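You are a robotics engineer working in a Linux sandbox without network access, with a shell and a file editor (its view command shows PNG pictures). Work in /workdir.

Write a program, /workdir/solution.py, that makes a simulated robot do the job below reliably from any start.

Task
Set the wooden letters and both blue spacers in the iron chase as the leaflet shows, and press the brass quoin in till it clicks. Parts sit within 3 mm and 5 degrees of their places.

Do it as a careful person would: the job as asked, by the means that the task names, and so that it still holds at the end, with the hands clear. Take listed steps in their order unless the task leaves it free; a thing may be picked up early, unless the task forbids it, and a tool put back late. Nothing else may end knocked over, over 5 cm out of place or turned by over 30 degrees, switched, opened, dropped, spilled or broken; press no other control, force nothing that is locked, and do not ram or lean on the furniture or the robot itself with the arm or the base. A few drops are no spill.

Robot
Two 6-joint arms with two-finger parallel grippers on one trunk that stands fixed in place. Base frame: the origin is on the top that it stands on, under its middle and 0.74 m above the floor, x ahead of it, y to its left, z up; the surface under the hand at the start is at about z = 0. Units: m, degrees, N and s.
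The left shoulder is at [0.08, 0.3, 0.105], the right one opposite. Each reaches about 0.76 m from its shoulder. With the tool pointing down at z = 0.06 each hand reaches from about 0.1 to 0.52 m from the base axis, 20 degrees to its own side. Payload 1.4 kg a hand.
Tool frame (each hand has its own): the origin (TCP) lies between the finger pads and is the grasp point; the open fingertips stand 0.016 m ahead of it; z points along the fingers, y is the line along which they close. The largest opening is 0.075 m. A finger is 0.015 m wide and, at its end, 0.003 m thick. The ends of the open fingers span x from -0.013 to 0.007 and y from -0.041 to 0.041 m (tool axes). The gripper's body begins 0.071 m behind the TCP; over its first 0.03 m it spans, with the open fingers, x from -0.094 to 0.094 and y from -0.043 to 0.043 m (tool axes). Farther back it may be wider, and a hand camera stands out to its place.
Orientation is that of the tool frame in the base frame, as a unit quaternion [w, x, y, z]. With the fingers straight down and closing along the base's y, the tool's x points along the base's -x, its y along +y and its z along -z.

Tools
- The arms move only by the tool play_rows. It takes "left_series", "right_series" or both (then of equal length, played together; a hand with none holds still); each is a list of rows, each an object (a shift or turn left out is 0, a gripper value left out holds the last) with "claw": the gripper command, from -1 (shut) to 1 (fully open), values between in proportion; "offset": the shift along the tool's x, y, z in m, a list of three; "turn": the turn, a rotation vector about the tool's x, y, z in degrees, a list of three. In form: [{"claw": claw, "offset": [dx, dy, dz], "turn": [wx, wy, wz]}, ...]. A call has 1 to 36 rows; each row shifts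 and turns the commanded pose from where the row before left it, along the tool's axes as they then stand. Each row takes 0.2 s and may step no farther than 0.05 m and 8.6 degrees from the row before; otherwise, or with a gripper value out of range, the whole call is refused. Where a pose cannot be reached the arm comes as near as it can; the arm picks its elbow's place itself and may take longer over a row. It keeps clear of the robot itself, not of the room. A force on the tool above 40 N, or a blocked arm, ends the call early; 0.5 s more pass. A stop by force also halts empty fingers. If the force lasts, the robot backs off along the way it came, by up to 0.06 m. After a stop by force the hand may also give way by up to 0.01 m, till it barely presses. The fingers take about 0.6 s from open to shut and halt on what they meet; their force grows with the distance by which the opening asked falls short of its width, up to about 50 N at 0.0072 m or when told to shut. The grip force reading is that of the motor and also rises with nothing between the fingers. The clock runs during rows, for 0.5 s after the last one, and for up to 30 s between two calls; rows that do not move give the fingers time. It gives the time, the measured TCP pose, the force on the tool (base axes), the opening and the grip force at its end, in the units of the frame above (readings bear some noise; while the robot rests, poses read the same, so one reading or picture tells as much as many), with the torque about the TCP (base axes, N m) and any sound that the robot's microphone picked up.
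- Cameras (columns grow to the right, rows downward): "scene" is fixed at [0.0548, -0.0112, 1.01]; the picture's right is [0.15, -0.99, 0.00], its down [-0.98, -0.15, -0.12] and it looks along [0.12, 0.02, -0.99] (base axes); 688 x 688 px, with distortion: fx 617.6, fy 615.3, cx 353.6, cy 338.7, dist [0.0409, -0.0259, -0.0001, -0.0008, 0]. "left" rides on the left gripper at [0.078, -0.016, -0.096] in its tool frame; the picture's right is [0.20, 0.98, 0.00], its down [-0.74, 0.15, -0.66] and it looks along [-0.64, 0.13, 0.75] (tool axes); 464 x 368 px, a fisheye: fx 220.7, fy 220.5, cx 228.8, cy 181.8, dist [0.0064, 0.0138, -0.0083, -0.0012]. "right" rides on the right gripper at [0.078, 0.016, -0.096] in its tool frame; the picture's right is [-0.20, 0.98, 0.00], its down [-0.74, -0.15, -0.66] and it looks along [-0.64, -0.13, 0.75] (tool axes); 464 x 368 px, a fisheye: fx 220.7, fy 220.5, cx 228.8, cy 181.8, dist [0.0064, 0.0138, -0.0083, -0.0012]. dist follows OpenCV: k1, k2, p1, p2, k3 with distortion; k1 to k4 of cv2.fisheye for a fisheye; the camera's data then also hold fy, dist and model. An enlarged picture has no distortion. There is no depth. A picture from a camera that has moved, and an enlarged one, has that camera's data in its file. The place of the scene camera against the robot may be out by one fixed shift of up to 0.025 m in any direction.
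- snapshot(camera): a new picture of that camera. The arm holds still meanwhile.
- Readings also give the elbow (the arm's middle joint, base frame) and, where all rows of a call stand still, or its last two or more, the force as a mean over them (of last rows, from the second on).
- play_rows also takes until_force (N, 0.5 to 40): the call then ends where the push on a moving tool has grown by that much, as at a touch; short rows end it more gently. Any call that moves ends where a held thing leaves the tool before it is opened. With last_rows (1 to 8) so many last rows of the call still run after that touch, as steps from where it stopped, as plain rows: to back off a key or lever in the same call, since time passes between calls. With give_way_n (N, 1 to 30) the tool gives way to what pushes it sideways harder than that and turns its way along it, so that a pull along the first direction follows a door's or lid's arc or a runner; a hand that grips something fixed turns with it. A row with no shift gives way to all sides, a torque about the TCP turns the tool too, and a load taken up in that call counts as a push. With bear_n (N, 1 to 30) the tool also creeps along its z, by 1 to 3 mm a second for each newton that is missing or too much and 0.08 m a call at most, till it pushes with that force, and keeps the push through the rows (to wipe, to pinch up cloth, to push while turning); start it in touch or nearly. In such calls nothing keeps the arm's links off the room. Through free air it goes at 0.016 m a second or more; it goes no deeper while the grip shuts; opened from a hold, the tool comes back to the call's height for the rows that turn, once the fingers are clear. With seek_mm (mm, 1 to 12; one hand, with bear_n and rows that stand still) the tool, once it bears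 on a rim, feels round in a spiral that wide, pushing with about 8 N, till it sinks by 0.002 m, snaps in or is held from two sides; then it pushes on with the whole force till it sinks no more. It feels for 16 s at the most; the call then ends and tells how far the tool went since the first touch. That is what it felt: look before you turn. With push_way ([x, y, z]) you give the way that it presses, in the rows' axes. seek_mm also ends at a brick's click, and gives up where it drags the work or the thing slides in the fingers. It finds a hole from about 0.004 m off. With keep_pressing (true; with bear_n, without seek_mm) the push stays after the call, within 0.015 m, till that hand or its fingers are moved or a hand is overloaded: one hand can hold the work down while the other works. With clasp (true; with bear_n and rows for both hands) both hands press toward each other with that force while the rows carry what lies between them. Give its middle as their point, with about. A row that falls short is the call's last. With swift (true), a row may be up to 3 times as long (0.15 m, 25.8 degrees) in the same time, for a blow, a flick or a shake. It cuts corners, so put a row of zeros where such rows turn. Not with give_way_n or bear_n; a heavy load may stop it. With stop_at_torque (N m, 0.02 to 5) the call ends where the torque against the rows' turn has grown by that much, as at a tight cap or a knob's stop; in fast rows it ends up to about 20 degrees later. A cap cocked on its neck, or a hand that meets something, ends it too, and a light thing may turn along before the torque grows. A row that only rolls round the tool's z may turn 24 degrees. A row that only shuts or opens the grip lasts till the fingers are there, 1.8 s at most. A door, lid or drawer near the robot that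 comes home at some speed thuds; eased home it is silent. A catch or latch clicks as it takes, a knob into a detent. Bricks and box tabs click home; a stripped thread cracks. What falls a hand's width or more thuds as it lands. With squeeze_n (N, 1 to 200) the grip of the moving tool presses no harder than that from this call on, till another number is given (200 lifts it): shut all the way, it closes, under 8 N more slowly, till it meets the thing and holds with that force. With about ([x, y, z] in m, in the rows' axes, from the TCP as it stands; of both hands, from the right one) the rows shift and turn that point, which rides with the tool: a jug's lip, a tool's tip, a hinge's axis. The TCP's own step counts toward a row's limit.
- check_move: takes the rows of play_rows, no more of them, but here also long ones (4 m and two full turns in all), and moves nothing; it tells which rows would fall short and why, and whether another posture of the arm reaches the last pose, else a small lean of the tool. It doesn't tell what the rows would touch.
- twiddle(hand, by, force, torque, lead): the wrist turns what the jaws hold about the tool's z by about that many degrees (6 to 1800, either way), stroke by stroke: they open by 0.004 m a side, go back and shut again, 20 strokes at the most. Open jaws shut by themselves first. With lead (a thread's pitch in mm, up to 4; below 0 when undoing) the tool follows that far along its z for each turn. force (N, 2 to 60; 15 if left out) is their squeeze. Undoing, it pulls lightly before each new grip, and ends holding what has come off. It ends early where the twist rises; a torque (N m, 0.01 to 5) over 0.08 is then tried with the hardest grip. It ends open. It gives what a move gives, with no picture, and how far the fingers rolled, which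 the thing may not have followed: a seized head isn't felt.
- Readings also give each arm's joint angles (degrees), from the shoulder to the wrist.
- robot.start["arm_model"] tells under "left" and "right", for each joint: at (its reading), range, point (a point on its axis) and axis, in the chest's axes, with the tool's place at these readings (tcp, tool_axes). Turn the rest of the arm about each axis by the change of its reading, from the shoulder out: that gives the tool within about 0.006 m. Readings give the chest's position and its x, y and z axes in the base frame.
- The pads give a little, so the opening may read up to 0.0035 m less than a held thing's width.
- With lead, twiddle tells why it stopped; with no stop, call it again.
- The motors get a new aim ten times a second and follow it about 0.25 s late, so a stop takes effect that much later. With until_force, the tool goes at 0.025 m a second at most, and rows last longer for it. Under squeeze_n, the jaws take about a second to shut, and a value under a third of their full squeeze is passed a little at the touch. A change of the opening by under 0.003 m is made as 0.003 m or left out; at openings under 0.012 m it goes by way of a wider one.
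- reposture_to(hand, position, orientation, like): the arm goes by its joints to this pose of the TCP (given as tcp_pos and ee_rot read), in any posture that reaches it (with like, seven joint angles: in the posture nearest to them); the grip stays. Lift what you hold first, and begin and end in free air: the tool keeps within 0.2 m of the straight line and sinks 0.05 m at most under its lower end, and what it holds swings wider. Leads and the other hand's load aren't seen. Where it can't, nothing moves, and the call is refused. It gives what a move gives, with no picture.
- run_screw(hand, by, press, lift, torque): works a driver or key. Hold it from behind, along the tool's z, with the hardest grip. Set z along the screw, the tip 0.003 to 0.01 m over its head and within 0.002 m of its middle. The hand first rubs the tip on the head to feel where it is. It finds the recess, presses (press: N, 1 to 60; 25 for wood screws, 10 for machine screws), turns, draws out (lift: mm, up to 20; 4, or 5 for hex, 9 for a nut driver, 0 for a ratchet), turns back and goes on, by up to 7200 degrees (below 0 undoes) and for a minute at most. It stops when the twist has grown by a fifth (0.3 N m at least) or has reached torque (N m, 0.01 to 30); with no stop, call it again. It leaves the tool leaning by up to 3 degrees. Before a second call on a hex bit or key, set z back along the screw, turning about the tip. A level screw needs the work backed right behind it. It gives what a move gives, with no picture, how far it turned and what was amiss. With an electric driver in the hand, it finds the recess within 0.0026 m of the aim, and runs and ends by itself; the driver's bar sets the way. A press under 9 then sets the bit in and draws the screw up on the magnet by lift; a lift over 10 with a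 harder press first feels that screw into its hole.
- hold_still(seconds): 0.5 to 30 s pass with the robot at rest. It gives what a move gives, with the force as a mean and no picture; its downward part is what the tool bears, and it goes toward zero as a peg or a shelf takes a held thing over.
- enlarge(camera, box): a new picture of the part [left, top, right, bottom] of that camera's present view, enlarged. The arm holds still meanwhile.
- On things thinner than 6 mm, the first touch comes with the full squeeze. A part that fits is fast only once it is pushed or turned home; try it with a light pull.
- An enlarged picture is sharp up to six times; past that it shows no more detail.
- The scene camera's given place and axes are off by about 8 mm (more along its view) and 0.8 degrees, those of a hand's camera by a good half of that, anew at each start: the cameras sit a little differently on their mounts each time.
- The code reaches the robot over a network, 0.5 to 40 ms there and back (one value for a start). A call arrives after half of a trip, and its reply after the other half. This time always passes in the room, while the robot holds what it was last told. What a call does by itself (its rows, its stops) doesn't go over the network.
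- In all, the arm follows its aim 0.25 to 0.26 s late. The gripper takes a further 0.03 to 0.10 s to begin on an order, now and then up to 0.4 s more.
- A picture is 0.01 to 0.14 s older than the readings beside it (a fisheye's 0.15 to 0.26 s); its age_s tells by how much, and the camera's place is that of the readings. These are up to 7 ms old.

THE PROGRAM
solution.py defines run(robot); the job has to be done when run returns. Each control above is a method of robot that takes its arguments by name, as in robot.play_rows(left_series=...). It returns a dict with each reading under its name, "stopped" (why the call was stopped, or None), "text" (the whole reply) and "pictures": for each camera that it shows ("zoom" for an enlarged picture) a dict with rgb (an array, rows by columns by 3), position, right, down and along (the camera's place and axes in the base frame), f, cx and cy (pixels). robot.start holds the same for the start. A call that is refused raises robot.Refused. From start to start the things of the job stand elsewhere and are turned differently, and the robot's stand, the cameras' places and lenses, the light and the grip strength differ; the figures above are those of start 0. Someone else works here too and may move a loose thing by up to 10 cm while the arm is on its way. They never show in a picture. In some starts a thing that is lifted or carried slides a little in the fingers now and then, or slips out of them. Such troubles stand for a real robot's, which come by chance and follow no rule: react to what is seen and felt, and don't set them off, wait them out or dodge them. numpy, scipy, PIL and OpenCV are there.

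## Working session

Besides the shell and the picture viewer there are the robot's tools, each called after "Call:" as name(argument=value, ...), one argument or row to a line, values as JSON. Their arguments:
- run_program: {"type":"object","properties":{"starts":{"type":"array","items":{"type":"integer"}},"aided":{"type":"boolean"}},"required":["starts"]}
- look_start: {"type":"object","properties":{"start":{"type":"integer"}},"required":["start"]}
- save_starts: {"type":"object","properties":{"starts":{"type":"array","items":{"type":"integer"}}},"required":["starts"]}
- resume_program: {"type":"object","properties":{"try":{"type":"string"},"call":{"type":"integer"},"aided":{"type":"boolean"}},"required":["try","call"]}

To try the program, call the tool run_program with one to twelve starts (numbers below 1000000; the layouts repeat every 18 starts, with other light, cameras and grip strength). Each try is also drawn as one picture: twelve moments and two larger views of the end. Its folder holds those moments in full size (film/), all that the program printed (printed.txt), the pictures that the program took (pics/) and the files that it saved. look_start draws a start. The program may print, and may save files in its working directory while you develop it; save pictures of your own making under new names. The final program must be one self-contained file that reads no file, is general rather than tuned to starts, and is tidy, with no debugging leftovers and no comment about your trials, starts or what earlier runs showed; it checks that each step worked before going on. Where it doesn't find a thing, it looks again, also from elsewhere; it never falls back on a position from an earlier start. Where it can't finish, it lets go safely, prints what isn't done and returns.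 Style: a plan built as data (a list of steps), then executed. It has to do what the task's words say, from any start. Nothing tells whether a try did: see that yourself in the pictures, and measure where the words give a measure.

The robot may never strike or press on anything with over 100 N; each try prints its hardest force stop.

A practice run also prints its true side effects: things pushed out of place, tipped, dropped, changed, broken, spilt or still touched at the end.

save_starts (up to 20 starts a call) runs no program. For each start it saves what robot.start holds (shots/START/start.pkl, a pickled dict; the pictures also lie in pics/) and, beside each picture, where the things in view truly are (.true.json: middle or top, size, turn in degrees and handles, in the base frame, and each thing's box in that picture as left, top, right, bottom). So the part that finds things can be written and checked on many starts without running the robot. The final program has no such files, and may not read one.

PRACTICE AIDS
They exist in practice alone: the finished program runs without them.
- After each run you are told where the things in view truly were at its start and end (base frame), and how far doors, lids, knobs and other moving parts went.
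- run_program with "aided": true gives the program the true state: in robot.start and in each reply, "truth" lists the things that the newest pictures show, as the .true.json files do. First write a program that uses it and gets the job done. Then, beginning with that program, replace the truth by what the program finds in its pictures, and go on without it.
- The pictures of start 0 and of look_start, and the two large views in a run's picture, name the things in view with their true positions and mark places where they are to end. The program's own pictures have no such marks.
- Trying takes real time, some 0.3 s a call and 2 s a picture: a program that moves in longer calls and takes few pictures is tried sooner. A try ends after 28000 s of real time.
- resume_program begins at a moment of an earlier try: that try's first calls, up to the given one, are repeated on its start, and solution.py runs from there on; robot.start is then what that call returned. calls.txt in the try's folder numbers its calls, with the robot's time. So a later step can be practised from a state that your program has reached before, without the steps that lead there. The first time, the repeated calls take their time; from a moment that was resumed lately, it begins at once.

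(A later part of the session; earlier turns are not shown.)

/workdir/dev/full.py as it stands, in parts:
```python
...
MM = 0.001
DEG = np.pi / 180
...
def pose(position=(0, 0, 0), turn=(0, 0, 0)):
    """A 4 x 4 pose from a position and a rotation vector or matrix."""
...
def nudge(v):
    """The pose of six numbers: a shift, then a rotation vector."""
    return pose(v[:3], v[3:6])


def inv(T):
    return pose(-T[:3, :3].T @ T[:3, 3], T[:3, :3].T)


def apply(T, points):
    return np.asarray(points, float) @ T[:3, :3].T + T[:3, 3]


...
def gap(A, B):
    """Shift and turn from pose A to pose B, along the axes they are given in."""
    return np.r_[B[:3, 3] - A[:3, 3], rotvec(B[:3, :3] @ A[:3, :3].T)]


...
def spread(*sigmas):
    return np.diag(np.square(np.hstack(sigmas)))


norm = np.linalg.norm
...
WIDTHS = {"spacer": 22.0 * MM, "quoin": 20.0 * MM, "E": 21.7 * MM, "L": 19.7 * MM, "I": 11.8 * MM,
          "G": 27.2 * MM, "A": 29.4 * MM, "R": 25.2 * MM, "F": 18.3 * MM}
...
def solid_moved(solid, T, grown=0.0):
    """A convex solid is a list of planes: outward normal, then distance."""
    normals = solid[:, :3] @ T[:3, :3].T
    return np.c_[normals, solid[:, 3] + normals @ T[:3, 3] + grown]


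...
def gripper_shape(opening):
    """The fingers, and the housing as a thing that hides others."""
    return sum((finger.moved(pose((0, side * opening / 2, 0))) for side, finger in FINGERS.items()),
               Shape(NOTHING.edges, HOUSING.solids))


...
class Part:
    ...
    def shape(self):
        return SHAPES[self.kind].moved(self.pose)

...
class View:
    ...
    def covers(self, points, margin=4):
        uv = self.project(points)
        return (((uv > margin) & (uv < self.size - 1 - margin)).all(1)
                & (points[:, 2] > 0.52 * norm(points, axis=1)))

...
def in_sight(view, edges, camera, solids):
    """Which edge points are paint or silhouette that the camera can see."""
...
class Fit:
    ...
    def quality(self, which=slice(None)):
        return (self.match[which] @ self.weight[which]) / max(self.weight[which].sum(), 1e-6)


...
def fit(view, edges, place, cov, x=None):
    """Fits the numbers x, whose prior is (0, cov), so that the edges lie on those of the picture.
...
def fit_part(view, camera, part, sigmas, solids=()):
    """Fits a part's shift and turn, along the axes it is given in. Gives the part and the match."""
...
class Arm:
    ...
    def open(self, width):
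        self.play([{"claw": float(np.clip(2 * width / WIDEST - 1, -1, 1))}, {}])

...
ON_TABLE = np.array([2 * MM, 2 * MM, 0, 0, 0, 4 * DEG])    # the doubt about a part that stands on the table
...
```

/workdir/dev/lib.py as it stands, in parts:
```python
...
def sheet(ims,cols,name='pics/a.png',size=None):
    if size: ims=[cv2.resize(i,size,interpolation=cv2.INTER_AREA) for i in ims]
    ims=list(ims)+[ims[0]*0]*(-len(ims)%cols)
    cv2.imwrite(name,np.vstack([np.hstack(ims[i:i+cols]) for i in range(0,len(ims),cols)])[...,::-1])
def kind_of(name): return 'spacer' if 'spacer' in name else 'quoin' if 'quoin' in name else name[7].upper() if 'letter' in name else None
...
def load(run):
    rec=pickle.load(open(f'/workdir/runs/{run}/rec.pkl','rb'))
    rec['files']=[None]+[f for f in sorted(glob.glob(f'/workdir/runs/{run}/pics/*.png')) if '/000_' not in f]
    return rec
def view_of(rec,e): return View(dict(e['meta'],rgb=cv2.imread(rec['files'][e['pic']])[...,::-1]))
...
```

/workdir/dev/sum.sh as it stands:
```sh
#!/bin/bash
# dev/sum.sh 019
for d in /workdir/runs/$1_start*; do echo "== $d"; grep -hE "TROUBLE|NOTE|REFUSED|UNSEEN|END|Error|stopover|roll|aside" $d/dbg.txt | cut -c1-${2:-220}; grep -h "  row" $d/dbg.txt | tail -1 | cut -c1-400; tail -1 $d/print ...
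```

Call:
run_program(
  starts=[3,7,9,10,11],
  aided=true,
)

```text
start 3: the program did not end by itself; ended at 22 s after 36 calls; force stops 0; side effects: none; picture: runs/022_start3/film.png
truly, at the start (base frame, m): blue spacer middle [0.374, -0.016, 0.01], turned -39.0 degrees; letter e block middle [0.335, -0.129, 0.012], turned 128.0 degrees; letter l block middle [0.189, 0.058, 0.012], turned -175.0 degrees; letter i block middle [0.295, -0.221, 0.012], turned 140.0 degrees; letter g block middle [0.423, 0.251, 0.012], turned 158.0 degrees; letter a block middle [0.391, 0.113, 0.012], turned 110.0 degrees; letter r block middle [0.202, -0.234, 0.012], turned 135.0 degrees; letter f block middle [0.332, 0.175, 0.012], turned -27.0 degrees; blue spacer middle [0.332, -0.295, 0.01], turned 170.0 degrees; spring quoin middle [0.206, -0.104, 0.01], turned 74.0 degrees; paper fence middle [0.427, 0.36, 0.008], turned -90.0 degrees; thumb nut middle [0.342, 0.355, 0.008], turned -90.0 degrees; bearing block middle [0.348, 0.42, 0.018], turned -88.0 degrees; bearing cap middle [0.442, 0.42, 0.008], turned -93.0 degrees; thumb nut middle [0.257, 0.355, 0.008], turned -90.0 degrees; bearing block middle [0.256, 0.42, 0.018], turned -92.0 degrees
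truly, at the end (base frame, m): blue spacer middle [0.374, -0.016, 0.01], turned -39.0 degrees; letter e block middle [0.335, -0.129, 0.012], turned 128.0 degrees; letter l block middle [0.189, 0.058, 0.012], turned -175.0 degrees; letter i block middle [0.295, -0.221, 0.012], turned 140.0 degrees; letter g block middle [0.423, 0.251, 0.012], turned 158.0 degrees; letter a block middle [0.391, 0.113, 0.012], turned 110.0 degrees; letter r block middle [0.202, -0.234, 0.012], turned 135.0 degrees; letter f block middle [0.332, 0.175, 0.012], turned -27.0 degrees; blue spacer middle [0.332, -0.295, 0.01], turned 170.0 degrees; spring quoin middle [0.206, -0.104, 0.01], turned 74.0 degrees; bearing block middle [0.256, 0.48, 0.018], turned -92.0 degrees; bearing block middle [0.256, 0.42, 0.018], turned -92.0 degrees; bearing block middle [0.348, 0.48, 0.018], turned -88.0 degrees; bearing block middle [0.348, 0.42, 0.018], turned -88.0 degrees; thumb nut middle [0.257, 0.355, 0.008], turned -90.0 degrees; thumb nut middle [0.342, 0.355, 0.008], turned -90.0 degrees

start 7: the program ran to its end; ended at 623 s after 432 calls; force stops 0; side effects: none; picture: runs/022_start7/film.png
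truly, at the start (base frame, m): blue spacer middle [0.302, 0.012, 0.01], turned -76.0 degrees; letter e block middle [0.276, 0.255, 0.012], turned -119.0 degrees; letter l block middle [0.273, -0.299, 0.012], turned -76.0 degrees; letter i block middle [0.335, 0.341, 0.012], turned 131.0 degrees; letter g block middle [0.396, 0.244, 0.012], turned 114.0 degrees; letter a block middle [0.343, -0.182, 0.012], turned 48.0 degrees; letter r block middle [0.353, 0.157, 0.012], turned -6.0 degrees; letter f block middle [0.389, 0.071, 0.012], turned 158.0 degrees; blue spacer middle [0.361, 0.017, 0.01], turned 116.0 degrees; spring quoin middle [0.288, -0.108, 0.01], turned -111.0 degrees; paper fence middle [0.377, 0.41, 0.008], turned -90.0 degrees; thumb nut middle [0.292, 0.405, 0.008], turned -90.0 degrees; bearing cap middle [0.392, 0.47, 0.008], turned -93.0 degrees; bearing block middle [0.298, 0.47, 0.018], turned -88.0 degrees; thumb nut middle [0.207, 0.405, 0.008], turned -90.0 degrees; bearing cap middle [0.392, 0.53, 0.008], turned -93.0 degrees
truly, at the end (base frame, m): blue spacer middle [0.227, 0.178, 0.016], turned -90.0 degrees; letter e block middle [0.227, 0.156, 0.018], turned -90.0 degrees; letter l block middle [0.227, 0.136, 0.018], turned -90.0 degrees; letter i block middle [0.227, 0.12, 0.018], turned 90.0 degrees; letter g block middle [0.227, 0.1, 0.018], turned -90.0 degrees; letter a block middle [0.227, 0.072, 0.018], turned -90.0 degrees; letter r block middle [0.227, 0.045, 0.018], turned -90.0 degrees; letter f block middle [0.227, 0.024, 0.018], turned -90.0 degrees; blue spacer middle [0.227, 0.004, 0.016], turned 90.0 degrees; spring quoin middle [0.227, -0.019, 0.016], turned -90.0 degrees; bearing block middle [0.206, 0.47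, 0.018], turned -92.0 degrees; bearing block middle [0.298, 0.47, 0.018], turned -88.0 degrees; thumb nut middle [0.207, 0.405, 0.008], turned -90.0 degrees; thumb nut middle [0.292, 0.405, 0.008], turned -90.0 degrees; bearing cap middle [0.392, 0.47, 0.008], turned -93.0 degrees; paper fence middle [0.377, 0.41, 0.008], turned -90.0 degrees
set the R in place 7: the R is not where it was
Done.

start 9: the program ran to its end; ended at 666 s after 475 calls; force stops 0; side effects: none; picture: runs/022_start9/film.png
truly, at the start (base frame, m): blue spacer middle [0.407, -0.009, 0.01], turned -130.0 degrees; letter e block middle [0.129, -0.082, 0.012], turned -138.0 degrees; letter l block middle [0.177, 0.086, 0.012], turned 10.0 degrees; letter i block middle [0.091, 0.127, 0.012], turned 146.0 degrees; letter g block middle [0.336, 0.226, 0.012], turned -170.0 degrees; letter a block middle [0.359, 0.119, 0.012], turned 126.0 degrees; letter r block middle [0.229, -0.219, 0.012], turned 150.0 degrees; letter f block middle [0.2, 0.007, 0.012], turned -19.0 degrees; blue spacer middle [0.174, -0.155, 0.01], turned -173.0 degrees; spring quoin middle [0.26, -0.317, 0.01], turned -19.0 degrees; paper fence middle [0.427, 0.36, 0.008], turned -90.0 degrees; thumb nut middle [0.342, 0.355, 0.008], turned -90.0 degrees; bearing block middle [0.348, 0.42, 0.018], turned -88.0 degrees; bearing cap middle [0.442, 0.42, 0.008], turned -93.0 degrees; thumb nut middle [0.257, 0.355, 0.008], turned -90.0 degrees; bearing block middle [0.256, 0.42, 0.018], turned -92.0 degrees
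truly, at the end (base frame, m): blue spacer middle [0.277, 0.128, 0.016], turned -90.0 degrees; letter e block middle [0.277, 0.106, 0.018], turned -90.0 degrees; letter l block middle [0.277, 0.086, 0.018], turned -90.0 degrees; letter i block middle [0.277, 0.07, 0.018], turned 90.0 degrees; letter g block middle [0.277, 0.05, 0.018], turned -90.0 degrees; letter a block middle [0.277, 0.022, 0.018], turned -90.0 degrees; letter r block middle [0.277, -0.005, 0.018], turned -90.0 degrees; letter f block middle [0.277, -0.026, 0.018], turned -90.0 degrees; blue spacer middle [0.277, -0.046, 0.016], turned -90.0 degrees; spring quoin middle [0.277, -0.069, 0.016], turned 90.0 degrees; bearing block middle [0.256, 0.42, 0.018], turned -92.0 degrees; bearing block middle [0.348, 0.42, 0.018], turned -88.0 degrees; thumb nut middle [0.257, 0.355, 0.008], turned -90.0 degrees; thumb nut middle [0.342, 0.355, 0.008], turned -90.0 degrees; bearing cap middle [0.442, 0.42, 0.008], turned -93.0 degrees; paper fence middle [0.427, 0.36, 0.008], turned -90.0 degrees
set the G in place 5: the G is not where it was
Done.

start 10: the program ran to its end; ended at 660 s after 482 calls; force stops 0; side effects: none; picture: runs/022_start10/film.png
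truly, at the start (base frame, m): blue spacer middle [0.312, 0.128, 0.01], turned -25.0 degrees; letter e block middle [0.109, -0.062, 0.012], turned -56.0 degrees; letter l block middle [0.374, -0.214, 0.012], turned -173.0 degrees; letter i block middle [0.216, -0.201, 0.012], turned 148.0 degrees; letter g block middle [0.374, 0.215, 0.012], turned -51.0 degrees; letter a block middle [0.177, 0.15, 0.012], turned 10.0 degrees; letter r block middle [0.354, -0.071, 0.012], turned 154.0 degrees; letter f block middle [0.176, -0.081, 0.012], turned -155.0 degrees; blue spacer middle [0.282, -0.025, 0.01], turned 109.0 degrees; spring quoin middle [0.165, -0.201, 0.01], turned -134.0 degrees; paper fence middle [0.377, 0.31, 0.008], turned -90.0 degrees; bearing cap middle [0.392, 0.37, 0.008], turned -93.0 degrees; thumb nut middle [0.292, 0.305, 0.008], turned -90.0 degrees; bearing block middle [0.298, 0.37, 0.018], turned -88.0 degrees; bearing cap middle [0.392, 0.43, 0.008], turned -93.0 degrees; bearing block middle [0.298, 0.43, 0.018], turned -88.0 degrees
truly, at the end (base frame, m): blue spacer middle [0.227, 0.078, 0.016], turned -90.0 degrees; letter e block middle [0.227, 0.056, 0.018], turned -90.0 degrees; letter l block middle [0.227, 0.036, 0.018], turned -90.0 degrees; letter i block middle [0.227, 0.02, 0.018], turned 90.0 degrees; letter g block middle [0.227, 0.0, 0.018], turned -90.0 degrees; letter a block middle [0.227, -0.028, 0.018], turned -90.0 degrees; letter r block middle [0.227, -0.055, 0.018], turned -90.0 degrees; letter f block middle [0.227, -0.076, 0.018], turned -90.0 degrees; blue spacer middle [0.227, -0.096, 0.016], turned 90.0 degrees; spring quoin middle [0.227, -0.119, 0.016], turned 89.0 degrees; bearing block middle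 [0.206, 0.43, 0.018], turned -92.0 degrees; bearing block middle [0.298, 0.43, 0.018], turned -88.0 degrees; bearing block middle [0.206, 0.37, 0.018], turned -92.0 degrees; bearing block middle [0.298, 0.37, 0.018], turned -88.0 degrees; bearing cap middle [0.392, 0.43, 0.008], turned -93.0 degrees; thumb nut middle [0.207, 0.305, 0.008], turned -90.0 degrees
Done.

start 11: the program ran to its end; ended at 693 s after 487 calls; force stops 0; side effects: none; picture: runs/022_start11/film.png
truly, at the start (base frame, m): blue spacer middle [0.185, 0.051, 0.01], turned 34.0 degrees; letter e block middle [0.203, 0.117, 0.012], turned 74.0 degrees; letter l block middle [0.141, -0.189, 0.012], turned -159.0 degrees; letter i block middle [0.421, 0.094, 0.012], turned -134.0 degrees; letter g block middle [0.366, 0.128, 0.012], turned -21.0 degrees; letter a block middle [0.226, -0.191, 0.012], turned 160.0 degrees; letter r block middle [0.149, -0.081, 0.012], turned 34.0 degrees; letter f block middle [0.378, 0.226, 0.012], turned -173.0 degrees; blue spacer middle [0.312, -0.212, 0.01], turned 157.0 degrees; spring quoin middle [0.288, -0.367, 0.01], turned -46.0 degrees; paper fence middle [0.427, 0.31, 0.008], turned -90.0 degrees; thumb nut middle [0.342, 0.305, 0.008], turned -90.0 degrees; bearing block middle [0.348, 0.37, 0.018], turned -88.0 degrees; bearing cap middle [0.442, 0.37, 0.008], turned -93.0 degrees; bearing block middle [0.348, 0.43, 0.018], turned -88.0 degrees; thumb nut middle [0.257, 0.305, 0.008], turned -90.0 degrees
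truly, at the end (base frame, m): blue spacer middle [0.277, 0.078, 0.016], turned -90.0 degrees; letter e block middle [0.277, 0.056, 0.018], turned -90.0 degrees; letter l block middle [0.277, 0.036, 0.018], turned -90.0 degrees; letter i block middle [0.277, 0.02, 0.018], turned 90.0 degrees; letter g block middle [0.277, 0.0, 0.018], turned -90.0 degrees; letter a block middle [0.277, -0.028, 0.018], turned -90.0 degrees; letter r block middle [0.277, -0.055, 0.018], turned -89.0 degrees; letter f block middle [0.277, -0.077, 0.018], turned -90.0 degrees; blue spacer middle [0.277, -0.097, 0.016], turned -90.0 degrees; spring quoin middle [0.277, -0.119, 0.016], turned 90.0 degrees; bearing block middle [0.256, 0.43, 0.018], turned -92.0 degrees; bearing block middle [0.256, 0.37, 0.018], turned -92.0 degrees; bearing block middle [0.348, 0.43, 0.018], turned -88.0 degrees; bearing block middle [0.348, 0.37, 0.018], turned -88.0 degrees; thumb nut middle [0.257, 0.305, 0.008], turned -90.0 degrees; bearing cap middle [0.442, 0.43, 0.008], turned -93.0 degrees
Done.
```

```bash
cd /workdir && pkill -f "sleep 20"; pkill -f mem.log; head -40 /tmp/mem.log; dev/sum.sh 022; cat runs/022_start3/printed.txt | tail; ls runs/022_start3 runs/022_start3/pics | tail -20
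```

```text
01:48:50
Mem:            3984         392        3491          13         319        3592
root 13556 /process_api --firecracker-init --addr
agent 4196 ps aux --sort=-rss
01:49:10
Mem:            3984         350        3533          13         319        3634
root 13556 /process_api --firecracker-init --addr
agent 4216 ps aux --sort=-rss
01:49:30
Mem:            3984        1623        2210          13         370        2361
01:49:51
Mem:            3984        3229         837          13          84         755
01:50:47
Mem:            3984         720        3310          13         156        3264
01:51:07
Mem:            3984        1157        2862          13         176        2827
01:51:27
Mem:            3984         807        3206          13         189        3177
01:51:47
Mem:            3984         851        3148          13         203        3133
== /workdir/runs/022_start10
[328 443.4 p159] PLAN 8 spacer stopover left cost 0.08 0.0 w 22 from [284.29 -34.3    0.  ] 109 to [322. -28.   0.] 0 t 1.5
[384 527.4 p182] PLAN 9 quoin stopover left cost 3.61 2.25 w 20 from [ 166.62 -210.62    0.  ] 46 to [138. -46.   0.] -90 t 1.9
[476 648.3 p225] NOTE play_rows None ['heard: snap']
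[482 659.5 p227] END 435 40 MB 890
[482 659.5 p227]   row [('spacer', 1.0, -0.1, 0.4), ('E', 1.0, -0.2, 0.2), ('L', 0.76, -0.2, -0.0), ('I', 0.74, -0.4, 0.1), ('G', 0.86, -0.3, 0.3), ('A', 0.83, -0.7, -0.1), ('R', 0.85, -0.6, -0.2), ('F', 0.84, -0.9, -0.0), ('spacer', 0.89, -0.4, 0.0), ('quoin', 0.73, 0.2, 0.1)]
Done.
== /workdir/runs/022_start11
[122 177.8 p64] PLAN 2 L stopover left cost 3.17 2.25 w 36 from [ 143.72 -180.25    0.  ] -159 to [186.   0.   0.] 180 t 1.7
[330 466.1 p157] PLAN 7 F stopover left cost 0.47 0.0 w 18 from [376.7  237.98   0.  ] -173 to [186. 100.   0.] 0 t 1.5
[481 681.9 p224] NOTE play_rows None ['heard: snap']
[487 693.1 p226] END 442 38 MB 813
[487 693.1 p226]   row [('spacer', 0.97, 0.2, -0.3), ('E', 0.92, 0.2, -0.1), ('L', 0.79, 0.1, -0.2), ('I', 0.72, -0.1, 0.2), ('G', 0.87, 0.0, 0.3), ('A', 0.8, -0.3, 0.4), ('R', 0.84, -0.3, 0.3), ('F', 1.0, -0.3, -0.3), ('spacer', 1.0, 0.2, 0.1), ('quoin', 1.0, 0.4, -0.0)]
Done.
== /workdir/runs/022_start3
== /workdir/runs/022_start7
[207 304.1 p97] PLAN 5 A stopover right cost 0.41 0.0 w 29 from [ 341.52 -193.75    0.  ] 48 to [ 160. -108.    0.] -120 t 1.7
[266 399.2 p120] TROUBLE the R is not where it was
[426 611.6 p191] NOTE play_rows None ['heard: snap']
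[432 623.3 p193] END 399 34 MB 812
[432 623.3 p193]   row [('spacer', 0.97, -0.1, -0.1), ('E', 0.99, -0.1, 0.2), ('L', 0.76, -0.2, -0.0), ('I', 0.74, -0.3, 0.3), ('G', 0.85, -0.3, 0.2), ('A', 0.83, -0.7, 0.2), ('R', 0.85, -0.7, -0.3), ('F', 0.81, -1.1, 0.2), ('spacer', 0.61, -1.4, -0.2), ('quoin', 0.6, 0.2, 0.1)]
Done.
== /workdir/runs/022_start9
[195 269.0 p94] PLAN 4 G stopover left cost 0.39 0.0 w 27 from [339.88 221.29   0.  ] -169 to [190.  98.   0.] 0 t 1.6
[199 281.0 p95] TROUBLE the G is not where it was
[204 289.5 p98] PLAN 4 G stopover left cost 0.26 0.0 w 27 from [256.34 204.7    0.  ] -169 to [188. 100.   0.] 150 t 1.5
[469 655.1 p212] NOTE play_rows None ['heard: snap']
[475 665.8 p214] END 420 35 MB 783
[475 665.8 p214]   row [('spacer', 0.98, -0.5, -0.3), ('E', 0.98, -0.3, -0.5), ('L', 0.7, -0.3, -0.5), ('I', 0.71, -0.5, 0.2), ('G', 0.75, -0.4, -0.1), ('A', 0.74, -0.8, 0.4), ('R', 0.86, -0.8, -0.4), ('F', 0.98, -1.1, -0.6), ('spacer', 0.9, 0.1, -0.6), ('quoin', 0.99, 0.2, -0.2)]
Done.
029_zoom.json
029_zoom.png
031_zoom.json
031_zoom.png
032_zoom.json
032_zoom.png
033_zoom.json
033_zoom.png
034_zoom.json
034_zoom.png
035_zoom.json
035_zoom.png
036_zoom.json
036_zoom.png
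037_zoom.json
037_zoom.png
038_zoom.json
038_zoom.png
039_zoom.json
039_zoom.png
```

```bash
cd /workdir && grep -h "held" runs/02[012]_*/dbg.txt | grep -v "slid \[ *-\?0\. \+-\?0\. \+-\?0\. \+-\?0\. \+-\?0\. \+-\?0\. *\]" | cut -c1-200; cat > dev/t26.py <<'E'
exec(open('/workdir/dev/lib.py').read())
rec=load('020_start7')
print([(z['n'],z['pic']) for z in rec['zooms'] if 150<z['n']<175])
ims=[cv2.imread(rec['files'][p])[...,::-1] for p in (80,81,82,76,77,78)]
print([i.shape for i in ims])
sheet(ims,3,size=(500,500))
E
python3 dev/t26.py
```

```text
[274 395.3 p124]   held R 0.88 slid [ 1.61  0.   -2.17 -0.    0.21  0.  ] in chase [40.33  0.6  49.72] [-0.32 -0.48  0.3 ] TRUE err [-0.21 -1.06  1.12] yaw 0.1 tilt 1
[347 492.8 p155]   held spacer 0.94 slid [-0.77  0.    0.48  0.   -3.81  0.  ] in chase [41.81 86.51 46.96] [ 1.49 -3.44 56.54] TRUE err [ 0.15  1.02 -0.06] yaw 0.4 tilt 0
[149 205.5 p77]   held L 0.84 slid [ 0.28  0.   -1.02 -0.   -0.03 -0.  ] in chase [-53.96  -0.06   6.52] [ 0.23 -0.09 -0.26] TRUE err [-0.1   0.15 -0.08] yaw -0.2 tilt 0
[375 511.1 p185]   held F 0.68 slid [ 0.73  0.   -1.15 -0.    0.3   0.  ] in chase [63.14 -1.31 47.69] [ 0.2  -0.25  0.05] TRUE err [-0.24  0.08  1.09] yaw 0.1 tilt 0
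[ 66  87.4 p41]   held spacer 0.84 slid [-1.04  0.    0.8   0.   -4.98  0.  ] in chase [ 10.65 112.64  46.38] [  3.58   3.84 -70.65] TRUE err [ 0.31  0.21 -0.65] yaw 0.3 tilt 0
[416 554.7 p206]   held F 0.78 slid [ 0.26  0.   -0.81 -0.   -0.26  0.  ] in chase [62.08 -0.5  20.53] [ 0.01 -0.76 -0.06] TRUE err [1.01 0.11 0.93] yaw -0.1 tilt 0
[421 558.0 p209]   held F 0.79 slid [ 0.09  0.   -0.03  0.    0.2  -0.  ] in chase [63.41  0.55 18.74] [ 0.22 -0.9  -0.15] TRUE err [ 1.02 -0.2   1.14] yaw -0.1 tilt 1
[437 605.1 p206]   held spacer 0.95 slid [-1.19  0.    0.94  0.   -2.07 -0.  ] in chase [167.11  50.48  43.43] [  1.33   1.94 -88.7 ] TRUE err [ 0.63 -0.01 -0.58] yaw -0.6 tilt 1
[363 640.6 p169]   held spacer 0.78 slid [ 3.12  0.   -4.45  0.    5.88  0.  ] in chase [-136.7  -167.27   49.  ] [ -5.79   1.   -20.92] TRUE err [-3.28 -0.48  4.95] yaw 0.5 tilt 0
[283 395.9 p138]   held A 0.81 slid [ 1.06  0.   -2.01 -0.   -0.3   0.  ] in chase [15.55 -3.12 44.86] [-1.07  0.08  0.02] TRUE err [ 0.63 -0.05  1.26] yaw 0.5 tilt 1
[387 542.4 p188]   held F 0.63 slid [ 1.06  0.   -1.75 -0.    0.4  -0.  ] in chase [62.55  0.94 35.41] [ 0.72 -0.33 -0.14] TRUE err [0.73 0.05 0.81] yaw 0.3 tilt 1
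[328 474.0 p154]   held F 0.61 slid [ 1.61  0.   -2.63 -0.    1.03 -0.  ] in chase [66.16  1.   48.22] [-0.09 -1.22 -0.57] TRUE err [-0.24 -0.69  1.61] yaw -0.7 tilt 1
[391 560.2 p180]   held quoin 0.92 slid [-0.99  0.    1.99  0.    1.54  0.  ] in chase [190.07  58.71  37.75] [ -0.9   -2.27 -20.24] TRUE err [ 0.32  1.35 -1.26] yaw -0.4 tilt 1
[300 415.9 p145]   held A 0.72 slid [ 1.43  0.   -1.37 -0.   -0.48 -0.  ] in chase [15.06 -0.1  34.07] [0.77 0.11 0.44] TRUE err [0.23 0.16 2.47] yaw -0.1 tilt 0
[(158, 79), (159, 80), (160, 81), (161, 82), (162, 83), (163, 84), (164, 85), (165, 86), (166, 87), (167, 88), (168, 89), (169, 90), (170, 91), (171, 92), (172, 93), (173, 94), (174, 95)]
[(688, 688, 3), (688, 688, 3), (688, 688, 3), (368, 464, 3), (368, 464, 3), (368, 464, 3)]
```

View /workdir/pics/a.png

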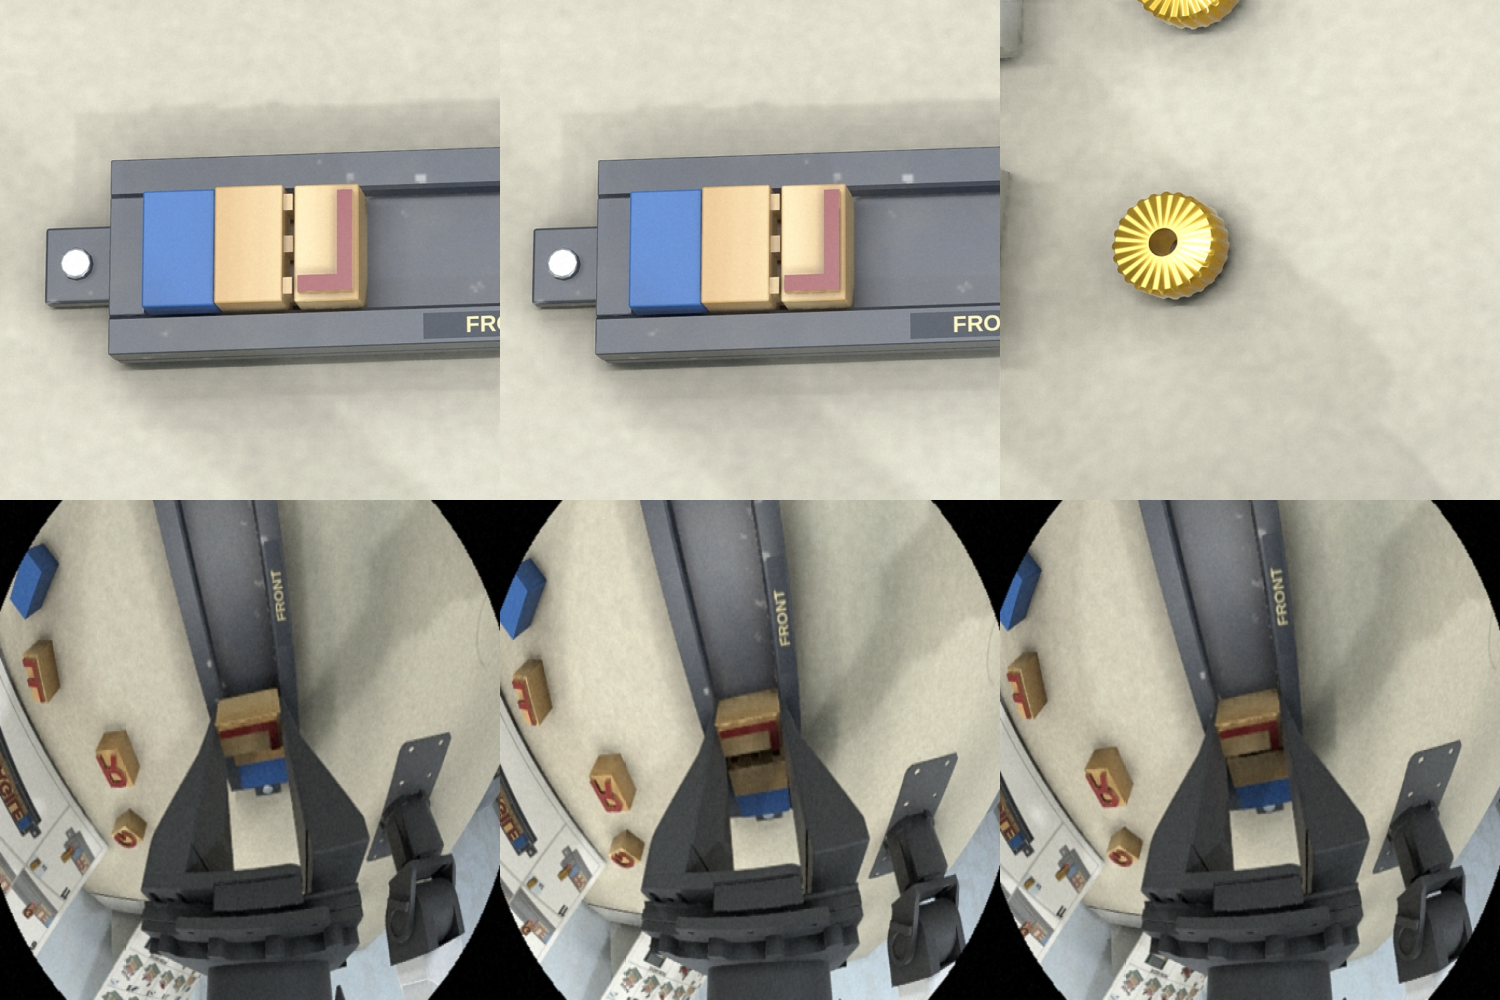

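```bash
cd /workdir && cat > dev/t27.py <<'E'
exec(open('/workdir/dev/lib.py').read())
# held-part slide models
runs=[r.split('/')[-2] for r in sorted(glob.glob('/workdir/runs/0[12][9012]_*/rec.pkl')) if r.split('/')[-2]>'019']
out=[]
for run in runs:
    rec=load(run);ref=None
    for e in rec['looks']:
        if not e['held']: ref=None;continue
        if ref is None: ref=e['held']
        held=Part(*ref);v=view_of(rec,e)
        T=e['tool']@held.pose
        c=[x for x in e['truth'] if kind_of(x['name'])==held.kind]
        if not c: continue
        mid=Part(held.kind,T).middle-e['shift']
        x=min(c,key=lambda x:norm(mid-x['centre']))
        true=e['tool'][:3,:3].T@(x['centre']-mid)*1000
        solids=[solid_moved(s,np.eye(4),0.5*MM) for s in gripper_shape(e['opening']).solids]
        solids+=[solid_moved(s,inv(e['tool'])) for t in e['things'] for s in Part(*t).shape.solids]
        row=[]
        for d in ([0,0,.3*MM,0,0,0],[0,0,4*MM,0,0,0],[3*MM,0,4*MM,0,5*DEG,0]):
            p=fit_part(v,e['mount'],held,d,solids);row+=[p.match,*((p.middle-held.middle)*1000)[[0,2]],gap(held.pose,p.pose)[4]/DEG]
        out.append((run,e['pic'],held.kind,true,x['tilt'],np.array(row)))
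pickle.dump(out,open('/tmp/held.pkl','wb'))
E
time python3 dev/t27.py; cat > dev/t28.py <<'E'
import pickle,numpy as np
np.set_printoptions(precision=2,suppress=True,linewidth=170)
o=pickle.load(open('/tmp/held.pkl','rb'));print(len(o))
for k in sorted({x[2] for x in o}):
    R=np.array([x[5] for x in o if x[2]==k and abs(x[3][2])<2.5]);print(k,len(R),'m0',np.percentile(R[:,0],[0,5,50]),'m1',np.percentile(R[:,4],[0,5,50]),'z1',np.percentile(R[:,6],[0,5,50,95,100]),'m2-m1',np.percentile(R[:,8]-R[:,4],[50,95,100]))
for x in o:
    if abs(x[3][2])>2.5 or abs(x[3][0])>2.5 or abs(x[5][6])>1.8 or x[5][4]<0.5:print(*x[:5],x[5][[0,2]],x[5][[4,6]],x[5][8:])
E
python3 dev/t28.py
```

```text
1201
A 110 m0 [0.43 0.51 0.76] m1 [0.46 0.56 0.77] z1 [-0.88 -0.72 -0.07  1.36  1.46] m2-m1 [0.06 0.23 0.26]
E 129 m0 [0.3  0.36 0.78] m1 [0.62 0.69 0.81] z1 [-2.42 -2.04 -0.29  0.3   0.67] m2-m1 [0.02 0.18 0.33]
F 129 m0 [0.39 0.43 0.76] m1 [0.35 0.41 0.77] z1 [-1.05 -0.78 -0.23  0.57  0.67] m2-m1 [0.04 0.3  0.37]
G 112 m0 [0.44 0.55 0.82] m1 [0.51 0.6  0.83] z1 [-1.2  -1.03 -0.24  0.36  0.55] m2-m1 [0.03 0.2  0.29]
I 134 m0 [0.16 0.36 0.75] m1 [0.47 0.56 0.83] z1 [-1.73 -1.65 -0.5   0.55  0.98] m2-m1 [0.06 0.25 0.3 ]
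L 140 m0 [0.36 0.46 0.7 ] m1 [0.37 0.5  0.72] z1 [-1.98 -1.02 -0.19  0.81  1.02] m2-m1 [0.08 0.26 0.32]
R 119 m0 [0.49 0.55 0.76] m1 [0.51 0.55 0.77] z1 [-1.68 -0.72 -0.04  0.86  0.96] m2-m1 [0.05 0.29 0.32]
quoin 87 m0 [0.22 0.47 0.77] m1 [0.53 0.61 0.84] z1 [-1.56 -0.89  0.27  1.4   2.03] m2-m1 [0.08 0.24 0.33]
spacer 228 m0 [0.05 0.16 0.81] m1 [0.39 0.58 0.87] z1 [-1.5  -0.41  0.75  1.64  2.13] m2-m1 [0.03 0.33 0.52]
019_start0 70 L [ 3.08  1.38 -0.38] 0 [ 0.74 -0.08] [ 0.8  -0.22] [ 0.87  0.53 -1.16  1.27]
019_start0 71 L [-2.54  0.85  0.07] 0 [ 0.68 -0.05] [ 0.75 -0.19] [ 0.78  0.3  -0.73  1.52]
019_start0 73 L [-2.69  0.89 -0.07] 1 [ 0.7  -0.07] [ 0.77 -0.13] [ 0.85  0.61 -1.15  1.59]
019_start0 115 G [-2.7  -0.04 -0.75] 0 [ 0.58 -0.19] [ 0.69 -0.72] [ 0.71  0.39 -1.33  2.16]
019_start0 138 A [ 2.78 -0.41  0.1 ] 2 [0.85 0.47] [0.83 0.66] [ 0.84 -0.03  0.75  0.27]
019_start0 139 A [ 2.71 -0.4   0.34] 2 [0.85 0.47] [0.85 0.65] [0.85 0.45 0.24 0.71]
019_start0 146 R [-3.61 -3.92  0.45] 1 [ 0.86 -0.11] [ 0.87 -0.19] [ 0.94 -0.05 -0.08  1.83]
019_start0 147 R [ 3.92 -0.87 -0.5 ] 0 [ 0.87 -0.2 ] [ 0.86 -0.42] [ 0.95  0.47 -0.71  1.99]
019_start0 148 R [ 3.9  -0.5  -1.33] 0 [ 0.81 -0.21] [ 0.78 -0.52] [ 0.92  0.7  -1.07  1.95]
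019_start0 149 R [ 3.86 -0.24 -1.62] 0 [ 0.87 -0.21] [ 0.88 -0.45] [ 0.91  0.42 -0.78  1.7 ]
019_start0 167 F [ 3.62  1.85 -0.05] 1 [0.65 0.11] [0.64 0.16] [ 0.69 -0.2   0.46  2.12]
019_start0 168 F [ 2.69 -1.22 -1.35] 1 [ 0.66 -0.11] [ 0.67 -0.19] [ 0.83  2.11 -1.97  3.48]
019_start0 169 F [ 2.98 -1.2  -1.63] 1 [ 0.62 -0.31] [ 0.67 -0.46] [ 0.76  2.23 -2.41  3.35]
019_start0 171 F [ 2.83 -1.26 -1.4 ] 1 [ 0.9  -0.16] [ 0.91 -0.28] [ 0.91  1.33 -1.96 -0.19]
019_start0 172 F [ 2.79 -1.51 -1.38] 1 [ 0.81 -0.14] [ 0.84 -0.2 ] [ 0.88  1.73 -2.4   0.01]
019_start0 173 F [ 2.82 -1.53 -1.37] 1 [ 0.83 -0.1 ] [ 0.86 -0.15] [ 0.86  1.79 -2.48 -0.32]
019_start0 174 F [ 2.81 -1.53 -1.06] 2 [ 0.82 -0.1 ] [ 0.83 -0.2 ] [ 0.82  1.65 -2.38 -0.44]
019_start0 175 F [ 2.67 -1.5  -1.86] 2 [ 0.82 -0.12] [ 0.83 -0.24] [ 0.83  1.69 -2.42 -0.24]
019_start0 176 F [ 3.59 -1.46 -1.94] 3 [ 0.8  -0.11] [ 0.86 -0.2 ] [ 0.84  1.41 -2.21 -0.8 ]
019_start1 40 spacer [ 0.62 -0.37  2.9 ] 2 [0.23 0.  ] [0.96 3.85] [ 0.98 -0.21  4.06 -4.49]
019_start1 41 spacer [-0.53 -0.37  3.17] 2 [0.19 0.  ] [0.91 4.01] [ 1.    1.01  2.72 -1.89]
019_start1 43 spacer [ 0.21 -1.11  2.9 ] 2 [0.17 0.01] [0.91 3.93] [ 0.99  1.24  2.19 -1.31]
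019_start1 44 spacer [-0.5  -1.15  2.54] 2 [0.21 0.  ] [0.9  3.93] [ 0.98  1.1   2.49 -0.61]
019_start1 45 spacer [ 0.36 -0.31  2.53] 2 [0.15 0.01] [0.93 3.29] [ 0.92  0.84  2.06 -1.2 ]
019_start1 46 spacer [-0.43 -0.29  3.17] 1 [0.14 0.01] [0.87 3.09] [ 0.88  0.94  1.72 -1.21]
019_start2 35 spacer [-2.63 -2.64  0.09] 1 [ 0.62 -0.04] [0.74 1.34] [ 0.95 -0.57  1.89 -5.52]
019_start2 66 L [ 5.45 -0.39 -1.27] 1 [0.78 0.32] [0.74 0.46] [ 0.88 -0.2   0.61  1.75]
019_start2 69 L [ 0.23 -1.34 -0.76] 1 [ 0.48 -0.1 ] [ 0.5  -0.26] [ 0.75  1.96 -1.58  2.75]
019_start2 70 L [ 0.32 -1.86 -0.43] 1 [ 0.5  -0.09] [ 0.5  -0.21] [ 0.75  1.8  -1.36  2.98]
019_start2 106 A [ 2.69  0.37 -0.07] 0 [ 0.87 -0.07] [ 0.89 -0.11] [ 0.91 -0.35  0.31  1.3 ]
019_start2 107 A [ 5.09 -0.12 11.67] 0 [ 0.1  -0.01] [ 0.76 15.69] [ 0.99  1.89 13.26  0.86]
019_start2 109 A [ 4.77  0.33 11.66] 0 [ 0.12 -0.  ] [ 0.79 15.67] [ 0.98  1.97 13.12  1.29]
019_start2 145 F [ 2.65  0.21 -0.57] 1 [0.71 0.3 ] [0.76 0.63] [ 0.81 -0.22  1.04  1.  ]
019_start2 146 F [ 3.46  0.63 -0.46] 1 [0.75 0.29] [0.77 0.64] [0.85 0.04 0.75 1.41]
019_start2 147 F [ 3.99  0.72 -0.61] 1 [0.73 0.27] [0.77 0.6 ] [ 0.83 -0.01  0.72  1.31]
019_start2 158 F [-0.96 -0.4  -0.51] 1 [ 0.45 -0.09] [ 0.48 -1.05] [ 0.77  1.93 -2.81  1.99]
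020_start2 39 spacer [-3.01 -2.37  0.23] 0 [ 0.6  -0.01] [0.75 1.38] [ 0.95 -0.48  1.78 -5.54]
020_start2 66 L [ 3.99 -0.1   0.51] 0 [ 0.7  -0.39] [ 0.74 -0.58] [ 0.86 -0.73  0.31  1.97]
020_start2 89 G [-3.15 -3.78 -1.03] 0 [ 0.77 -0.07] [ 0.78 -0.11] [ 0.84 -0.27  0.26  2.3 ]
020_start2 102 A [ 2.53  0.11 -0.84] 0 [ 0.89 -0.11] [ 0.88 -0.16] [ 0.93 -0.44  0.37  1.08]
020_start2 103 A [ 2.9   0.41 -0.26] 0 [ 0.85 -0.05] [ 0.85 -0.09] [ 0.9  -0.2   0.08  1.31]
020_start2 104 A [ 2.94  1.01 -1.41] 0 [ 0.87 -0.12] [ 0.87 -0.17] [ 0.92 -0.29  0.13  1.05]
020_start2 142 F [-0.14 -0.42  0.06] 1 [ 0.52 -0.13] [ 0.48 -0.33] [ 0.79  2.18 -2.26  2.35]
020_start2 143 F [-0.62  0.08 -0.08] 1 [ 0.45 -0.17] [ 0.4  -0.37] [ 0.72  2.14 -2.29  2.19]
020_start2 144 F [-1.24 -0.24  0.33] 1 [ 0.5  -0.15] [ 0.46 -0.36] [ 0.74  2.13 -2.27  2.2 ]
020_start4 44 spacer [-0.21  0.01  0.84] 0 [0.2  0.06] [0.88 1.96] [ 0.89  0.2   1.75 -1.52]
020_start4 45 spacer [-0.22  0.01  0.38] 0 [0.2 0.1] [0.82 1.83] [ 0.89  0.87  0.92 -5.36]
020_start4 73 L [-0.01 -0.16 -0.09] 1 [0.44 0.04] [ 0.39 -0.67] [ 0.71  1.82 -1.57  3.4 ]
020_start4 74 L [ 0.5  -0.78 -0.43] 0 [0.4  0.01] [ 0.37 -0.76] [ 0.69  1.5  -1.19  3.27]
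020_start4 184 F [ 0.78 -0.23 -0.06] 0 [ 0.5  -0.23] [ 0.49 -0.4 ] [ 0.68  3.95 -3.03  5.74]
020_start4 186 F [ 0.26 -0.45 -0.09] 1 [ 0.43 -0.26] [ 0.38 -0.48] [ 0.75  2.71 -2.89  2.27]
020_start4 187 F [-0.03 -0.56 -0.7 ] 0 [ 0.46 -0.19] [ 0.44 -0.37] [ 0.74  2.09 -1.93  2.53]
020_start6 40 spacer [ 0.19 -0.1   0.18] 0 [ 0.59 -0.06] [0.57 1.89] [ 0.96 -1.24  2.97 -7.34]
020_start6 89 I [-0.13  0.3   0.27] 1 [ 0.46 -0.35] [ 0.47 -0.55] [ 0.71  1.89 -2.13  2.59]
020_start7 73 L [ 1.39 -0.33 -1.05] 1 [ 0.53 -0.14] [ 0.48 -0.34] [ 0.75  2.48 -2.69  2.47]
020_start7 74 L [ 1.32 -0.3  -1.25] 0 [ 0.46 -0.13] [ 0.5  -0.05] [ 0.7   2.37 -2.45  2.55]
020_start7 75 L [ 1.22 -0.27 -1.2 ] 1 [ 0.51 -0.07] [ 0.48 -0.2 ] [ 0.76  2.37 -2.3   2.74]
021_start15 39 spacer [ 1.18 -2.04  0.27] 0 [0.54 0.25] [0.65 2.13] [ 0.93 -0.23  2.12 -6.05]
021_start15 71 L [ 1.75 -0.29 -0.15] 1 [ 0.44 -0.02] [ 0.53 -1.98] [ 0.54 -0.53 -1.05 -0.23]
021_start15 170 spacer [ 2.52  1.57 -2.57] 6 [0.54 0.03] [0.54 0.15] [ 0.56 -0.37  0.39  3.  ]
021_start15 172 spacer [ 2.13  2.   -2.59] 6 [0.56 0.13] [0.58 0.27] [ 0.67  0.97 -1.62  5.81]
021_start15 174 spacer [ 2.46  1.32 -2.85] 6 [0.53 0.02] [0.53 0.04] [ 0.53  0.04 -0.49  4.8 ]
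021_start15 196 quoin [ 3.32 -0.03  0.53] 0 [0.44 0.37] [0.63 0.72] [ 0.76 -3.64  6.69  2.16]
021_start15 197 quoin [-0.21  0.21  0.22] 0 [0.22 0.32] [0.66 1.96] [ 0.8  -0.29  2.49  2.58]
021_start15 198 quoin [0.41 0.22 0.01] 1 [0.24 0.35] [0.59 2.03] [0.83 1.13 0.83 3.53]
022_start10 164 spacer [-0.79 -0.26  0.58] 1 [0.4  0.06] [0.47 0.2 ] [ 0.89 -1.87  1.45  3.52]
022_start11 140 A [ 0.8   0.59 -1.45] 2 [ 0.47 -0.05] [ 0.46 -0.06] [ 0.72  2.18 -2.18  2.35]
022_start11 186 F [ 1.3  -0.05 -0.83] 1 [ 0.51 -0.32] [ 0.41 -0.72] [ 0.67  2.36 -2.45  3.5 ]
022_start11 187 F [ 1.03  0.74 -0.94] 1 [ 0.42 -0.35] [ 0.37 -0.74] [ 0.64  2.34 -2.51  3.22]
022_start11 189 F [ 1.12  0.75 -0.86] 2 [ 0.44 -0.19] [ 0.39 -0.65] [ 0.68  2.34 -2.6   2.78]
022_start11 190 F [ 1.07  0.55 -0.72] 2 [ 0.42 -0.22] [ 0.39 -0.72] [ 0.7   2.41 -2.85  2.57]
022_start11 191 F [ 1.15  0.56 -0.79] 2 [ 0.39 -0.23] [ 0.35 -0.73] [ 0.65  2.56 -3.04  2.54]
022_start11 205 spacer [ 1.01  0.21 -0.78] 1 [ 0.4  -0.05] [ 0.39 -0.09] [ 0.92  2.42 -2.42  1.91]
022_start11 214 quoin [ 2.67 -4.02  0.72] 0 [ 0.7  -0.19] [ 0.64 -0.43] [ 0.84 -2.32  3.08  1.52]
022_start11 217 quoin [ 1.27  0.39 -2.63] 0 [0.81 0.1 ] [0.77 0.19] [0.8  0.07 0.33 2.61]
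022_start11 219 quoin [ 2.07  0.35 -2.55] 0 [0.75 0.02] [0.74 0.04] [ 0.83  1.82 -1.73  3.24]
022_start7 66 L [ 0.15  0.01 -1.2 ] 1 [ 0.38 -0.28] [ 0.46 -0.9 ] [ 0.74  2.21 -2.6   3.43]
022_start7 69 L [ 0.68  0.21 -1.72] 1 [ 0.49 -0.11] [ 0.49 -0.84] [ 0.71  1.62 -2.26  2.27]
022_start7 153 F [ 1.1  -0.23 -0.85] 1 [ 0.42 -0.33] [ 0.46 -0.72] [ 0.61  2.12 -2.76  2.11]
022_start7 155 F [ 0.5  -0.5  -1.69] 2 [ 0.43 -0.4 ] [ 0.44 -0.88] [ 0.76  3.31 -3.34  5.08]
022_start7 156 F [ 0.84 -0.56 -1.35] 3 [ 0.39 -0.38] [ 0.39 -0.75] [ 0.72  2.62 -3.26  2.4 ]
022_start7 157 F [ 0.93 -0.7  -1.22] 2 [ 0.47 -0.33] [ 0.49 -0.68] [ 0.72  2.27 -3.    2.  ]
022_start7 158 F [ 0.52 -0.15 -1.22] 1 [ 0.45 -0.33] [ 0.47 -0.76] [ 0.75  2.41 -3.43  1.34]
022_start7 159 F [ 0.53 -0.14 -1.27] 1 [ 0.4  -0.33] [ 0.42 -0.73] [ 0.74  2.5  -3.47  1.4 ]
022_start9 55 E [-0.78 -0.2  -0.69] 1 [ 0.36 -0.27] [ 0.71 -2.42] [ 0.82 -1.61  0.28  0.4 ]
022_start9 56 E [-1.26  0.1  -1.23] 0 [ 0.42 -0.44] [ 0.82 -2.08] [ 0.74  0.33 -2.28  1.22]
022_start9 57 E [-1.32 -0.15 -1.01] 1 [ 0.45 -0.4 ] [ 0.84 -1.97] [ 0.78 -0.04 -1.71  1.5 ]
022_start9 58 E [-0.87 -0.03 -1.44] 1 [ 0.4  -0.29] [ 0.86 -2.26] [ 0.82  0.15 -2.17  1.22]
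022_start9 59 E [-1.09 -0.01 -1.8 ] 1 [ 0.36 -0.19] [ 0.81 -2.23] [ 0.78 -0.19 -1.81  0.79]
022_start9 60 E [-1.14 -0.08 -1.61] 1 [0.32 0.01] [ 0.71 -2.38] [ 0.73 -0.41 -2.05 -0.96]
022_start9 61 E [-1.33 -0.03 -1.09] 0 [ 0.34 -0.06] [ 0.85 -2.29] [ 0.87 -0.35 -2.07 -0.84]
022_start9 62 E [-1.22 -0.32 -1.9 ] 0 [ 0.3  -0.06] [ 0.84 -2.23] [ 0.88 -0.32 -2.1  -1.17]
022_start9 189 spacer [-0.05 -1.21 -0.38] 1 [0.16 0.06] [0.86 1.82] [ 0.87  0.57  1.09 -2.1 ]
real	1m1.671s
user	1m1.647s
sys	0m0.690s
```

```bash
cd /workdir && cat > dev/t29.py <<'E'
exec(open('/workdir/dev/lib.py').read())
import re
def split(view,camera,part,sig,solids=()):
    p=fit_part(view,camera,part,sig,solids);m=p.shape
    e=m.edges[in_sight(view,m.edges,camera,m.solids+list(solids))]
    r=fit(view,e,lambda x:inv(camera)@nudge(x),spread([1e-6]*6),np.zeros(6))
    pa=(e.face_a==e.face_b).all(1)
    return p,r.quality(),r.quality(~pa),r.quality(pa) if pa.any() else np.nan
runs=[r.split('/')[-2] for r in sorted(glob.glob('/workdir/runs/0[12][9012]_*/rec.pkl')) if r.split('/')[-2]>'020']
S=[];Z=[]
for run in runs:
    rec=load(run);L=open(f'/workdir/runs/{run}/dbg.txt').read()
    plans=[(int(m[1]),m[2],np.array(m[3].split(),float)/1000) for m in re.finditer(r'\[ *(\d+) [^\]]*\] PLAN \d+ (\w+) .*?from \[([^\]]*)\]',L)]
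    for e in rec['looks']:
        pl=[p for p in plans if p[0]<e['n']]
        if e['held'] or not pl or e['opening']<0.005:continue
        things=[Part(*t) for t in e['things']];part=min(things,key=lambda t:norm(t.pose[:3,3]-pl[-1][2]))
        sol=[solid_moved(s,e['tool'],1.5*MM) for s in gripper_shape(e['opening']).solids]+[s for t in things if t is not part for s in t.shape.solids]
        p,*q=split(view_of(rec,e),e['tool']@e['mount'],part,ON_TABLE,sol)
        x=min(e['truth'],key=lambda x:norm(part.middle-e['shift']-x['centre']))
        S.append((run,e['pic'],part.kind,round(norm(part.middle-e['shift']-x['centre'])*1000),*np.round(q,2)))
    z=[z for z in rec['zooms'] if not z.get('overview') and z['n']<40 and z['things']]
    T=[Part(*t) for t in rec['looks'][0]['things'][1:]]
    for zz in z:
        v=view_of(rec,zz)
        for t in T:
            if v.covers(apply(inv(zz['camera']),t.corners)).all():Z.append((run,zz['pic'],t.kind,*np.round(split(v,zz['camera'],t,ON_TABLE)[1:],2)))
print(len(S),len(Z))
for s in S:
    if s[3]>8 or s[4]<0.55:print(*s)
for k in WIDTHS:
    A=np.array([z[3:] for z in Z if z[2]==k]);print(k,len(A),*[np.percentile(A[:,i],[0,10,50]) for i in range(3)])
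E
time python3 dev/t29.py
```

```text
410 130
020_start6 141 R 88 0.0 0.0 0.0
020_start6 146 R 1 0.37 0.65 0.09
020_start8 198 spacer 87 0.0 0.0 nan
022_start7 120 R 62 0.0 0.0 0.0
022_start9 95 G 84 0.0 0.0 0.0
spacer 28 [0.53 0.7  0.8 ] [0.53 0.7  0.8 ] [nan nan nan]
quoin 12 [0.71 0.79 0.98] [0.54 0.67 0.96] [1. 1. 1.]
E 12 [0.7  0.76 0.88] [0.41 0.52 0.79] [0.79 0.91 0.93]
L 12 [0.6  0.66 0.82] [0.29 0.42 0.7 ] [0.95 0.95 0.97]
I 15 [0.67 0.67 0.69] [0.38 0.42 0.46] [0.87 0.99 1.  ]
G 12 [0.79 0.8  0.89] [0.5  0.57 0.76] [0.91 0.96 0.98]
A 12 [0.56 0.71 0.85] [0.3  0.57 0.77] [0.75 0.78 0.96]
R 11 [0.69 0.77 0.86] [0.3  0.51 0.68] [0.79 0.98 0.99]
F 16 [0.75 0.81 0.96] [0.54 0.65 0.91] [0.96 0.96 1.  ]
real	0m28.748s
user	0m28.676s
sys	0m0.666s
```

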